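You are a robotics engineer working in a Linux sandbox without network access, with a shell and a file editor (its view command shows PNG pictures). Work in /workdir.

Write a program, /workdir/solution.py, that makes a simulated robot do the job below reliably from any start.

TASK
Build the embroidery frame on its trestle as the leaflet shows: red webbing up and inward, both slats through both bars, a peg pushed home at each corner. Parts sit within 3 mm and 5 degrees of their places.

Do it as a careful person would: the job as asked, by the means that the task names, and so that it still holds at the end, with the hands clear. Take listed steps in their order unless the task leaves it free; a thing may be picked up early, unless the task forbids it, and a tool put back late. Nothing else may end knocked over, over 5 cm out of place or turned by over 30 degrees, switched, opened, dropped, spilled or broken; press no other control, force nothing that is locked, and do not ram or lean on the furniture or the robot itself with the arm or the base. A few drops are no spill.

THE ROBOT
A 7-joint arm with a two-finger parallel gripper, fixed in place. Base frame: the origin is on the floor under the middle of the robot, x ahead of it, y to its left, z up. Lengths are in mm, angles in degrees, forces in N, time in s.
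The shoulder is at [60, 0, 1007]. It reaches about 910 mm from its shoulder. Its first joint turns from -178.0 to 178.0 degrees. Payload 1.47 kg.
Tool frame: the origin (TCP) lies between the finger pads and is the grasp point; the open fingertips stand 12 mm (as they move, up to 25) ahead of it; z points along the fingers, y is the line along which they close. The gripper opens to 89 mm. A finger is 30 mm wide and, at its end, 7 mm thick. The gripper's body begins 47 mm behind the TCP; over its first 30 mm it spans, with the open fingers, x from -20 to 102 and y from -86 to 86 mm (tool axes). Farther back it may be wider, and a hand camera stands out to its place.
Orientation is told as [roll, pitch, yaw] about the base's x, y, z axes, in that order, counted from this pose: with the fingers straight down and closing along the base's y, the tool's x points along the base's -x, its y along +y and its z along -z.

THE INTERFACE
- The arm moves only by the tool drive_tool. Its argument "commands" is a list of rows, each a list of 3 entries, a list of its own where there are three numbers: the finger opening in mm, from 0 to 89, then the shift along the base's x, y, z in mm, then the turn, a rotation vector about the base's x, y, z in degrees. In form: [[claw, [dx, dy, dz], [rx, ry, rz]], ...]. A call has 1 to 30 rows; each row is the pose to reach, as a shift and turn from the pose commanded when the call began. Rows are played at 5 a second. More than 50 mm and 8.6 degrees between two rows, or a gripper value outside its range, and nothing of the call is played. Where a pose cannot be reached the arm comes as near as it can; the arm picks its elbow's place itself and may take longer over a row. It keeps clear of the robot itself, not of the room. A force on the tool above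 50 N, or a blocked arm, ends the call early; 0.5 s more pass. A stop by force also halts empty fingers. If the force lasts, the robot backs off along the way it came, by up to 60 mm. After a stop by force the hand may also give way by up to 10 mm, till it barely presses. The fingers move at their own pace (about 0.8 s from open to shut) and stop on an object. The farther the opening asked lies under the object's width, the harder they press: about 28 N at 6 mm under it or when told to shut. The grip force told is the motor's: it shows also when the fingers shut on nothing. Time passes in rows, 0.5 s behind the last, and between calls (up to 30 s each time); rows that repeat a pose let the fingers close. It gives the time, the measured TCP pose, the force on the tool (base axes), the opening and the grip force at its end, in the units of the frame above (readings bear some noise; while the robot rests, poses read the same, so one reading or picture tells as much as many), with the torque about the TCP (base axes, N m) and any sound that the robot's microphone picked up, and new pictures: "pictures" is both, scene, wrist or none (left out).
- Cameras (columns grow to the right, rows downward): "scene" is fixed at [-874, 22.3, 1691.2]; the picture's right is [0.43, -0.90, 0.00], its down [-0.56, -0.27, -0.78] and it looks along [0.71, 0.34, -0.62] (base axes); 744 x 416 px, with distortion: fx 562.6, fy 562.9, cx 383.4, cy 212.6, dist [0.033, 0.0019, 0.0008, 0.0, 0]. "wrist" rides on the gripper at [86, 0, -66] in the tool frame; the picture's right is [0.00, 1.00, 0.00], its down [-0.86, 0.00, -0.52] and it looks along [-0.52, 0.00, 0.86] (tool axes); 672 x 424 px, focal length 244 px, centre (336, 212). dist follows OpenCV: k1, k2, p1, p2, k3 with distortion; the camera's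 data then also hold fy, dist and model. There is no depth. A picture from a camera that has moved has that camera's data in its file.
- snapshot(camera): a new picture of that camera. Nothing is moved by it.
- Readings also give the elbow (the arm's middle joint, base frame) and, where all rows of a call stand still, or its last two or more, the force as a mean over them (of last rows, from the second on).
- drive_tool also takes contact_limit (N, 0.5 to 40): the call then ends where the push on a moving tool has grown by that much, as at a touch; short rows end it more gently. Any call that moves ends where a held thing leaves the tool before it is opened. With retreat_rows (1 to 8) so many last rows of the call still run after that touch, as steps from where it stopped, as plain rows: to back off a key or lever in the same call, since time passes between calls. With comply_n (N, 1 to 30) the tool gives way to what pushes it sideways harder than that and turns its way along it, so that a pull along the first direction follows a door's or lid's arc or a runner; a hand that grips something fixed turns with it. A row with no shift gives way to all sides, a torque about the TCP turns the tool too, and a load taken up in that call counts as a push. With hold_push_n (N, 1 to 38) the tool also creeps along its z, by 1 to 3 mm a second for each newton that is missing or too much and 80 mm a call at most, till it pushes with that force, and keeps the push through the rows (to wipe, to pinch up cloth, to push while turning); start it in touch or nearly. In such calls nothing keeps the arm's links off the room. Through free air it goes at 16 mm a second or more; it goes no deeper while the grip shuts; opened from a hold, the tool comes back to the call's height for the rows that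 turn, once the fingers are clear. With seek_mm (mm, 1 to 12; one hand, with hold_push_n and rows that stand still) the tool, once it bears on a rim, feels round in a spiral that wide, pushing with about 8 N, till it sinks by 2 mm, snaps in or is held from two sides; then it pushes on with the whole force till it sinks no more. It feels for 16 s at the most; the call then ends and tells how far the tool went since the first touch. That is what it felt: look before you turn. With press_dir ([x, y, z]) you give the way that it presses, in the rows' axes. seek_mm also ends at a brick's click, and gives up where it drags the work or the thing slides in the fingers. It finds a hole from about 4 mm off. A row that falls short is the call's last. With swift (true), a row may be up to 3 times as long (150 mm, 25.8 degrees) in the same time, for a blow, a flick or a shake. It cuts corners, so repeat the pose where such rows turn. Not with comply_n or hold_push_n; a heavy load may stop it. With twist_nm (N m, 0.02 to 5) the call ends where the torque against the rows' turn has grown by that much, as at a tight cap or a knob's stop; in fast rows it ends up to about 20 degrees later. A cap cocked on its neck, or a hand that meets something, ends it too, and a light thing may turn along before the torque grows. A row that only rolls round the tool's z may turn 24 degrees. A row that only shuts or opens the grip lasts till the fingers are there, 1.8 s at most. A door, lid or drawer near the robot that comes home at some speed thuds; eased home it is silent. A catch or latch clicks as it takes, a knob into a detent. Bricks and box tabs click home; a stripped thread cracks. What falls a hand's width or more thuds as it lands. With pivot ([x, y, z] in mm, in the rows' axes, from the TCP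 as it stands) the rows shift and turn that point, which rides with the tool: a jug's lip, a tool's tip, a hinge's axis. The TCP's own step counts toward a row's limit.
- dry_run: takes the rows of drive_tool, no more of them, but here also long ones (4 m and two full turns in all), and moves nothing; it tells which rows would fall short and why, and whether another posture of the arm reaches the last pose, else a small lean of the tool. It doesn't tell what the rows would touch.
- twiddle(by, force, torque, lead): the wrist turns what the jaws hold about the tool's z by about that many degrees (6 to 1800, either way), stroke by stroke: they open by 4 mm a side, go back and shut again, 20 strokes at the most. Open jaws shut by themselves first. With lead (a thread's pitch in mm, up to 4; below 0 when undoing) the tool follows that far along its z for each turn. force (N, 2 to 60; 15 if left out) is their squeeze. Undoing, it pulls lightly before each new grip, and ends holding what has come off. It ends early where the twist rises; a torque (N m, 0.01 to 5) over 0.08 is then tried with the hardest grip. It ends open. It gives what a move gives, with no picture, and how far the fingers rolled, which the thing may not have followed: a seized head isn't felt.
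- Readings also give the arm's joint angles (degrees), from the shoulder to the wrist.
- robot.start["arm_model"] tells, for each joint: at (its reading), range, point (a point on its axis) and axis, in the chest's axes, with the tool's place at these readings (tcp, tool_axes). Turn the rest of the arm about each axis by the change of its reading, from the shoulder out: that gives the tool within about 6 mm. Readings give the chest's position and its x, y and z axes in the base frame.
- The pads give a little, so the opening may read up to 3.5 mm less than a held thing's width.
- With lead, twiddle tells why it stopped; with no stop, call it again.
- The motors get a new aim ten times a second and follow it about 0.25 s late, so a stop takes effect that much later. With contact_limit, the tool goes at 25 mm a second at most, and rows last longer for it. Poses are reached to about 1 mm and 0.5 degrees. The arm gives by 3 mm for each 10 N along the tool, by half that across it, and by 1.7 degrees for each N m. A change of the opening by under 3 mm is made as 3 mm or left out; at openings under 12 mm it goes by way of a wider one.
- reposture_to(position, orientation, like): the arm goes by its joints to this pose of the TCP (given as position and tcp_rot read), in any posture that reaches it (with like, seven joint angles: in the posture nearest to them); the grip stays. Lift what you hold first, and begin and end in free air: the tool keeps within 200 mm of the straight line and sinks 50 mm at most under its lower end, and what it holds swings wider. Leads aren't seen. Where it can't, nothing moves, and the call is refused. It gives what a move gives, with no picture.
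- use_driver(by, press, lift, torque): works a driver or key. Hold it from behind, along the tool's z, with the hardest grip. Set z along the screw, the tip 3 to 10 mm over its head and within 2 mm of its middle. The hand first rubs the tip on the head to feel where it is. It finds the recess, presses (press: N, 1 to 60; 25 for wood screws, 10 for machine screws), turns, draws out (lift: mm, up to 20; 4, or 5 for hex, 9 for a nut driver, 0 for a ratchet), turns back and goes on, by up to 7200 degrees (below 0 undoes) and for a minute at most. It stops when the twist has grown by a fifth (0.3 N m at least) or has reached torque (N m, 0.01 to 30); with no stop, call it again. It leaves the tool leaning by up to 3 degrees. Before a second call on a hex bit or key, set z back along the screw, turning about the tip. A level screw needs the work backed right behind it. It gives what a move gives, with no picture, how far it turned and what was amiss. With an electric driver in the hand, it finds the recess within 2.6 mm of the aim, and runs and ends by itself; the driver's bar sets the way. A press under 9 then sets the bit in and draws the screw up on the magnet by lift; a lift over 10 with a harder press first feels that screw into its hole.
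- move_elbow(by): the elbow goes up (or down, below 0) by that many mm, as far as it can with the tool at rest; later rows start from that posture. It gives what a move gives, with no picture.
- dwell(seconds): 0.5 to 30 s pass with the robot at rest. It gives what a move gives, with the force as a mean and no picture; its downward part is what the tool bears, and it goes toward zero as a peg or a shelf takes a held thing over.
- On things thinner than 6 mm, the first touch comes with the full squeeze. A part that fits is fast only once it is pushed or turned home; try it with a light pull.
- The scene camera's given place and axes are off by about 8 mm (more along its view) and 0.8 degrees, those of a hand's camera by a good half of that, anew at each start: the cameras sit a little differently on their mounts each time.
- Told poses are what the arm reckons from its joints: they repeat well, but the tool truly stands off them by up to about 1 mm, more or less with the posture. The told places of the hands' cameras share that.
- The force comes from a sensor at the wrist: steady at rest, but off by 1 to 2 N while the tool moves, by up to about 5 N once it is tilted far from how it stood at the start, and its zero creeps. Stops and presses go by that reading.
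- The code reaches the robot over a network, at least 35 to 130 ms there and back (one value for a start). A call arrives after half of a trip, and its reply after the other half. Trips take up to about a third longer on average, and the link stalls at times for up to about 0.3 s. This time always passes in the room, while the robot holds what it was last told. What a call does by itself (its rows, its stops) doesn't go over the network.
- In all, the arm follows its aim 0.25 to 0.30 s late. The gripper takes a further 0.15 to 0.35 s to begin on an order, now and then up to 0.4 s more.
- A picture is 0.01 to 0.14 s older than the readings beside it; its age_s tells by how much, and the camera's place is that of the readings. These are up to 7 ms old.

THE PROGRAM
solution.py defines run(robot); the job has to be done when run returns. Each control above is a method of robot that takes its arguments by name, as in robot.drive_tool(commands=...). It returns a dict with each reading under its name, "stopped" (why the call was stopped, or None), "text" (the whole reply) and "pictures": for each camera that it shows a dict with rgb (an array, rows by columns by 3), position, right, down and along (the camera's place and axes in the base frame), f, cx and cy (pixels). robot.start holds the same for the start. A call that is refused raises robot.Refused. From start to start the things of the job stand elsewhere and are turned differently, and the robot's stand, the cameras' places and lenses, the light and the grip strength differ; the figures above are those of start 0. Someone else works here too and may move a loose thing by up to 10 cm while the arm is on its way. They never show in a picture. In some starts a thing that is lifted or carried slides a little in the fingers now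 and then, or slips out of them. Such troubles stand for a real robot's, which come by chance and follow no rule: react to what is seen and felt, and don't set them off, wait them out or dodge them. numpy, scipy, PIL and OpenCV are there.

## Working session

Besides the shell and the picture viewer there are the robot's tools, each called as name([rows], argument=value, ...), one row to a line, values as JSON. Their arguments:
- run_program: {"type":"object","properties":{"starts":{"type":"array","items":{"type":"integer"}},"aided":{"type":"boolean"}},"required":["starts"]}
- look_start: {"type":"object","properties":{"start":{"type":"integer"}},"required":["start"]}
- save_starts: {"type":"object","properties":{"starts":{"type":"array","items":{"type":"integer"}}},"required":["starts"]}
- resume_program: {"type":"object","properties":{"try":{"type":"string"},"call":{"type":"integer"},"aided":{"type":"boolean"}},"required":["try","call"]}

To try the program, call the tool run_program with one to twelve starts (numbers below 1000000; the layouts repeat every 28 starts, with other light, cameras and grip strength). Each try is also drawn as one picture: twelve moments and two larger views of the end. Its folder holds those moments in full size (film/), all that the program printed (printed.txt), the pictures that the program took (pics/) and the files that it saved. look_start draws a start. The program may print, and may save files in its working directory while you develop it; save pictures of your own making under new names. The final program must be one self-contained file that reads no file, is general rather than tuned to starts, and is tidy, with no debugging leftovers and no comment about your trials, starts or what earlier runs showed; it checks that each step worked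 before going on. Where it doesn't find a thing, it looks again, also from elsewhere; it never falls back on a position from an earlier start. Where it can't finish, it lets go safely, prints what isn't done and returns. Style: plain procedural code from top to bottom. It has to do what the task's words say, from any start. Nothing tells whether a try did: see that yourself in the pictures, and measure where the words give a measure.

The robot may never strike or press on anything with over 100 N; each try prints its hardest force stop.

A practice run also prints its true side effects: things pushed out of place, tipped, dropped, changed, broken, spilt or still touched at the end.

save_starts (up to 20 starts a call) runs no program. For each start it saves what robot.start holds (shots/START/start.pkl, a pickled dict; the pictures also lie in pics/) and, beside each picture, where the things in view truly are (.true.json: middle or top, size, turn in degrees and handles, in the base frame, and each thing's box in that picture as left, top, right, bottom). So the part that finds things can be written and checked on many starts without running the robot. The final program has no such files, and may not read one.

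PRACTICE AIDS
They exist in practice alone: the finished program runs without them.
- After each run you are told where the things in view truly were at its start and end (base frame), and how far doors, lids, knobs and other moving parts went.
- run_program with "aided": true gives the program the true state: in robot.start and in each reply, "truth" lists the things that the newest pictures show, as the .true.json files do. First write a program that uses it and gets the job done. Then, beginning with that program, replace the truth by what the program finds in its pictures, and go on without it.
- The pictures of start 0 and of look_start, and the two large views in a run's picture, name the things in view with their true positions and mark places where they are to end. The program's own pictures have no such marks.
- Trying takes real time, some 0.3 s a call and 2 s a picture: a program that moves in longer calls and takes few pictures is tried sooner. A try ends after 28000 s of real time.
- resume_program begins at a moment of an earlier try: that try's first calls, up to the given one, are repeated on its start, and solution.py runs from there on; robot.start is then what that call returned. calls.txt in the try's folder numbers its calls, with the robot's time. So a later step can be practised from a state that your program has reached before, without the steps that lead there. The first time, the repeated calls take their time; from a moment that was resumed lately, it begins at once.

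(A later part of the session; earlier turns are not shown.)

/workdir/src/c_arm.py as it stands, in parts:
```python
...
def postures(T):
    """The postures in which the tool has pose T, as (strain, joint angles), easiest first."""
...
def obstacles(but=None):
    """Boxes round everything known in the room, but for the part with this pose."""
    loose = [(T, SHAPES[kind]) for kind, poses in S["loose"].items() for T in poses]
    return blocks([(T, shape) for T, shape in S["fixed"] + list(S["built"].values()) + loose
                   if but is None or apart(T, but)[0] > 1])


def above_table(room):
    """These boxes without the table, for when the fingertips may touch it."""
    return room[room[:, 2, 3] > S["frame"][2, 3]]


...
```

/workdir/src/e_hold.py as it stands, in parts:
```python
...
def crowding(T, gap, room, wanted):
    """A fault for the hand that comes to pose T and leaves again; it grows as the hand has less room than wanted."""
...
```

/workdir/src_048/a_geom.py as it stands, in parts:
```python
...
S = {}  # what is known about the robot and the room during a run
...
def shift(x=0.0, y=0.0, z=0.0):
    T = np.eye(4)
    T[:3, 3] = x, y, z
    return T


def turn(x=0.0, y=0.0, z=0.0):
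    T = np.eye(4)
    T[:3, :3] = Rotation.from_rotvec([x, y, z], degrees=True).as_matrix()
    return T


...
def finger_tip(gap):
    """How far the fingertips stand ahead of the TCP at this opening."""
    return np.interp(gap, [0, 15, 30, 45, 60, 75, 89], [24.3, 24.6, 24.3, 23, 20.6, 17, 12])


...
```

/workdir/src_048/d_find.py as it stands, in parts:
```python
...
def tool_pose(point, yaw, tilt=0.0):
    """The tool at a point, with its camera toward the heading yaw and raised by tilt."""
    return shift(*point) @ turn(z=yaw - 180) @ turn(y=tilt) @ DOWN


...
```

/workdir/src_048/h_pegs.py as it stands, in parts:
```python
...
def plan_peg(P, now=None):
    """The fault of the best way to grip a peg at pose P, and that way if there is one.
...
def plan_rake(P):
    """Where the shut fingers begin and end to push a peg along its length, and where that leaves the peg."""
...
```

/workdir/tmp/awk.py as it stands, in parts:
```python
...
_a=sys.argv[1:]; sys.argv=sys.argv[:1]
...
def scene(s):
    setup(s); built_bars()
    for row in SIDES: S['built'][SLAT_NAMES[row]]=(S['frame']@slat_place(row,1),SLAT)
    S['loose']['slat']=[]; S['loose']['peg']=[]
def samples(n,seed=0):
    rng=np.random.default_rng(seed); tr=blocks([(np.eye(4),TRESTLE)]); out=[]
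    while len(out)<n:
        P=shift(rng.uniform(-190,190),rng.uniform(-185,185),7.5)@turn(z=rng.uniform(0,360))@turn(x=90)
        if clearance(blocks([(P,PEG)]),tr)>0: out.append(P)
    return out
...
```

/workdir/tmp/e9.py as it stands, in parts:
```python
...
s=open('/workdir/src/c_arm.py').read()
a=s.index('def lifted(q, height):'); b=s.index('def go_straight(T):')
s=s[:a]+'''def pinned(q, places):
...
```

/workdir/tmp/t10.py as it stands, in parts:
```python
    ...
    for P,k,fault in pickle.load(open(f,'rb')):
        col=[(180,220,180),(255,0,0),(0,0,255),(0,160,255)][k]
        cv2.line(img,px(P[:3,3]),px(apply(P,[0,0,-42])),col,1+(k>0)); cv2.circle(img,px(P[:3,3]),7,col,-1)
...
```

```bash
cd /workdir && cat tmp/plan.py | head -50; cat tmp/t9.py
```

```text
__name__='x'
exec(open('/workdir/tmp/dev.py').read())
LAY=pickle.load(open('tmp/layouts.pkl','rb'))
def setup(s):
    L=LAY[s]; T=L['frame']
    S.update(held=None,begun=set(),built={},failed=[],loose={k:list(x) for k,x in L['loose'].items()},frame=T,gap=89)
    learn_arm(L['start'])
    S['fixed']=[(np.eye(4),BODY),(T,TABLE),(T,TRESTLE),(L['leaflet'] if L['leaflet'] is not None else T@shift(0,230)@turn(x=-26),LEAFLET)]
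_e=easiest; last=[0]
def easiest(p,*a):
    r=_e(p,*a); last[0]=r[0]; return r
def built_bars():
    for sd in SIDES: S['built'][BAR_NAMES[sd]]=(S['frame']@bar_place(sd),BAR)
    S['loose']['bar']=[]
if sys.argv[1:]==['slat']:
  for s in range(20):
    setup(s); built_bars(); o=[]; t=time.time()
    for row in SIDES:
        P,g,way=plan_slat(S['loose']['slat'],row)
        S['loose']['slat']=[T for T in S['loose']['slat'] if np.linalg.norm(T[:3,3]-P[:3,3])>1]
        S['built'][SLAT_NAMES[row]]=(S['frame']@slat_place(row,1),SLAT)
        o.append('%.1f way %s x %.0f tilt %.0f'%(last[0],way,g[0,3],np.degrees(np.arcsin(-g[0,2]))))
    print(s,' | '.join(o),'%.1fs'%(time.time()-t))
if sys.argv[1:]==['peg']:
  for s in range(20):
    setup(s); built_bars(); o=[]; t=time.time()
    for row in SIDES: S['built'][SLAT_NAMES[row]]=(S['frame']@slat_place(row,1),SLAT)
    S['loose']['slat']=[]
    for P in S['loose']['peg']:
        f,p=plan_peg(P)
        o.append('%5.1f w%-2d %s t%2.0f r%.0f'%(f,p[2],'D' if p[3] else '-',np.degrees(np.arccos(-(P@p[0])[2,2])),np.hypot(P[0,3]-60,P[1,3])) if p else 'NONE')
    print('%2d'%s,' | '.join(o),'%.1fs'%(time.time()-t))
if sys.argv[1:]==['near']:
  for s in range(20):
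    setup(s)
    for B in S['loose']['block']:
        for P in S['loose']['peg']:
            h=apply(inv(B)@P,[0,0,0]); p=apply(inv(B)@P,[0,0,-42])
            d=lambda q:np.hypot(max(0,abs(q[0])-25),max(0,abs(q[1])-90))
            if min(d(h),d(p))<30 and P[2,2]<.7: print(s,'head',h[:2].round(0),'point',p[:2].round(0),'r %.0f'%np.hypot(P[0,3]-60,P[1,3]),'shoulder dir in block frame %.0f'%heading(apply(inv(B),[60,0,0])-h))
import sys
_b=sys.argv[1:]; sys.argv=sys.argv[:1]
exec(open('/workdir/tmp/awk.py').read().split("if _a[:1]==['map']")[0])
mode=_b[0]
if mode!='old':
    def crowding(T, gap, room, wanted):
        own = T @ hand(gap)
        ways=[shift(z=30),shift(*-30*T[:3,2])]
        free = max(clearance(np.vstack([own, w @ own[len(HAND):]]), room) for w in ways)
        return 8 * max(0.0, 1 - free / wanted) ** 2 + (20 if free < 0 else 0)
if mode=='steep':
    s=open('src/h_pegs.py').read(); s=s[s.index('def peg_grasps'):s.index('def plan_peg')].replace('45, 54)','45, 54, 62, 68)'); exec(s)
_c=clearance
def clearance(a,b):
    ra=abs(a[:,:3,:3]).sum(2); rb=abs(b[:,:3,:3]).sum(2)
    d=(abs(a[:,None,:3,3]-b[None,:,:3,3])-ra[:,None]-rb[None]).max(2)
    if d.min()>12: return d.min()
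    return _c(a[(d<=12).any(1)],b[(d<=12).any(0)])
scene(int(_b[1])); res=[]
for P in samples(int(_b[2]),1):
    f,_=plan_peg(S['frame']@P); k=0
    if f>=28:
        k=2
    elif f>=20: k=3
    res.append((P,k,f))
pickle.dump(res,open('tmp/t9_%s_%s.pkl'%(mode,_b[1]),'wb'))
print(mode,_b[1],'grasp/rake/none/forced',[sum(k==i for _,k,_ in res) for i in range(4)])
```

```bash
cd /workdir && cat > tmp/t11.py <<'EOF'
import sys
_b=sys.argv[1:]; sys.argv=sys.argv[:1]
exec(open('/workdir/tmp/awk.py').read().split("if _a[:1]==['map']")[0])
_c=clearance
def clearance(a,b):
    ra=abs(a[:,:3,:3]).sum(2); rb=abs(b[:,:3,:3]).sum(2)
    d=(abs(a[:,None,:3,3]-b[None,:,:3,3])-ra[:,None]-rb[None]).max(2)
    if d.min()>12: return d.min()
    return _c(a[(d<=12).any(1)],b[(d<=12).any(0)])
def pressable(P,tilts):
    room=above_table(obstacles(but=P)); top=P[:3,3]+[0,0,7.3]
    for tilt in tilts:
        for yaw in range(0,360,30):
            for aside in ((-11,0,11) if tilt==0 else (14,)):
                T=tool_pose(top,yaw,tilt)@shift(aside,0,-finger_tip(0))
                if crowding(T,0,room,2)<20 and postures(T): return True
    return False
scene(int(_b[0])); res=[]
for P in [P for P in samples(int(_b[1]),int(_b[0])) if abs(P[1,3])<130 and abs(P[0,3])<140]+[shift(-36,-76,7.5)@turn(z=192)@turn(x=90)]:
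    W=S['frame']@P
    f,_=plan_peg(W); k=0
    if f>=28:
        try: plan_rake(W); k=1 if last[0]<28 else 2
        except Mishap: k=2
        S['failed']=[]
        if k==2 and pressable(W,(0,)): k=3
        elif k==2 and pressable(W,(20,35,50,60)): k=4
    res.append((P,k,f))
pickle.dump(res,open('tmp/t11_%s.pkl'%_b[0],'wb'))
print(_b[0],'grasp/rake/none/press/tilted press',[sum(k==i for _,k,_ in res) for i in range(5)],res[-1][1])
EOF
(time python3 tmp/t11.py 16 220) 2>&1 | grep -v "^$\|user\|sys" & (python3 tmp/t11.py 1 220); wait
```

```text
16 grasp/rake/none/press/tilted press [54, 0, 40, 2, 0] 3
real	1m9.874s
1 grasp/rake/none/press/tilted press [62, 0, 39, 3, 0] 3
```

```bash
cd /workdir && sed -i 's/(0,160,255)\]\[k\]/(0,160,255),(255,0,255)][k]/' tmp/t10.py && python3 tmp/t10.py tmp/t11_16.pkl tmp/t11_1.pkl
```

```text
(no output)
```

View /workdir/tmp/a.png

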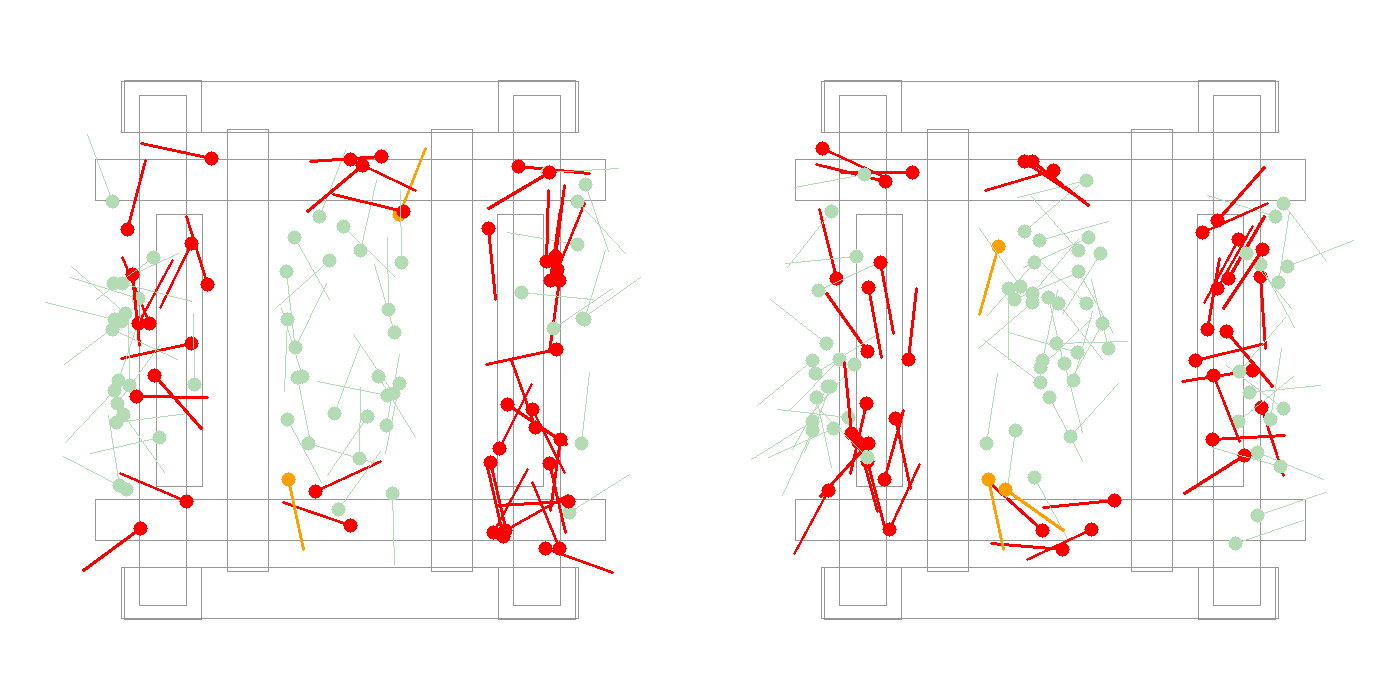

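```bash
cd /workdir && cmp solution.py runs/049_start1039/solution.py && echo "same file as tested" ; grep -nE "open\(|import |print\(|truth|pickle|DEBUG|TODO|start [0-9]" solution.py; python3 - <<'EOF'
import numpy as np
ends={1030:[(110,386),(110,587),(-109,587),(-110,387)],1031:[(492,408),(336,563),(196,422),(351,267)],
1032:[(160,687),(-59,687),(-60,486),(160,487)],1034:[(491,408),(337,563),(195,422),(351,267)],
1035:[(160,337),(-60,337),(-60,537),(160,536)],1036:[(110,637),(-110,437),(-110,636),(110,437)],
1037:[(211,387),(210,586),(-10,586),(-10,387)],1038:[(527,443),(371,598),(231,456),(386,302)],
1039:[(109,687),(-111,687),(-110,487),(110,487)]}
for s,p in ends.items():
    p=np.array(p,float); a=np.radians(-45 if s in(1031,1034,1038) else 0)
    R=np.array([[np.cos(a),-np.sin(a)],[np.sin(a),np.cos(a)]]); q=(p-p.mean(0))@R
    print(s,'worst corner off the 220 x 200 rectangle: %.1f mm'%np.linalg.norm(abs(q)-[110,100],axis=1).max())
EOF
```

```text
same file as tested
6:import contextlib
7:import itertools
9:import cv2
10:import numpy as np
11:from scipy.spatial import ConvexHull
12:from scipy.spatial.transform import Rotation
1693:def reopen(name):
1733:                    reopen(name)
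1739:            print("Trying again: %s" % trouble)
1751:    print("Not seen in place: %s." % ", ".join(undone) if undone else "The frame is built.")
1030 worst corner off the 220 x 200 rectangle: 0.8 mm
1031 worst corner off the 220 x 200 rectangle: 0.8 mm
1032 worst corner off the 220 x 200 rectangle: 0.8 mm
1034 worst corner off the 220 x 200 rectangle: 1.0 mm
1035 worst corner off the 220 x 200 rectangle: 0.8 mm
1036 worst corner off the 220 x 200 rectangle: 0.8 mm
1037 worst corner off the 220 x 200 rectangle: 0.9 mm
1038 worst corner off the 220 x 200 rectangle: 1.1 mm
1039 worst corner off the 220 x 200 rectangle: 0.5 mm
```

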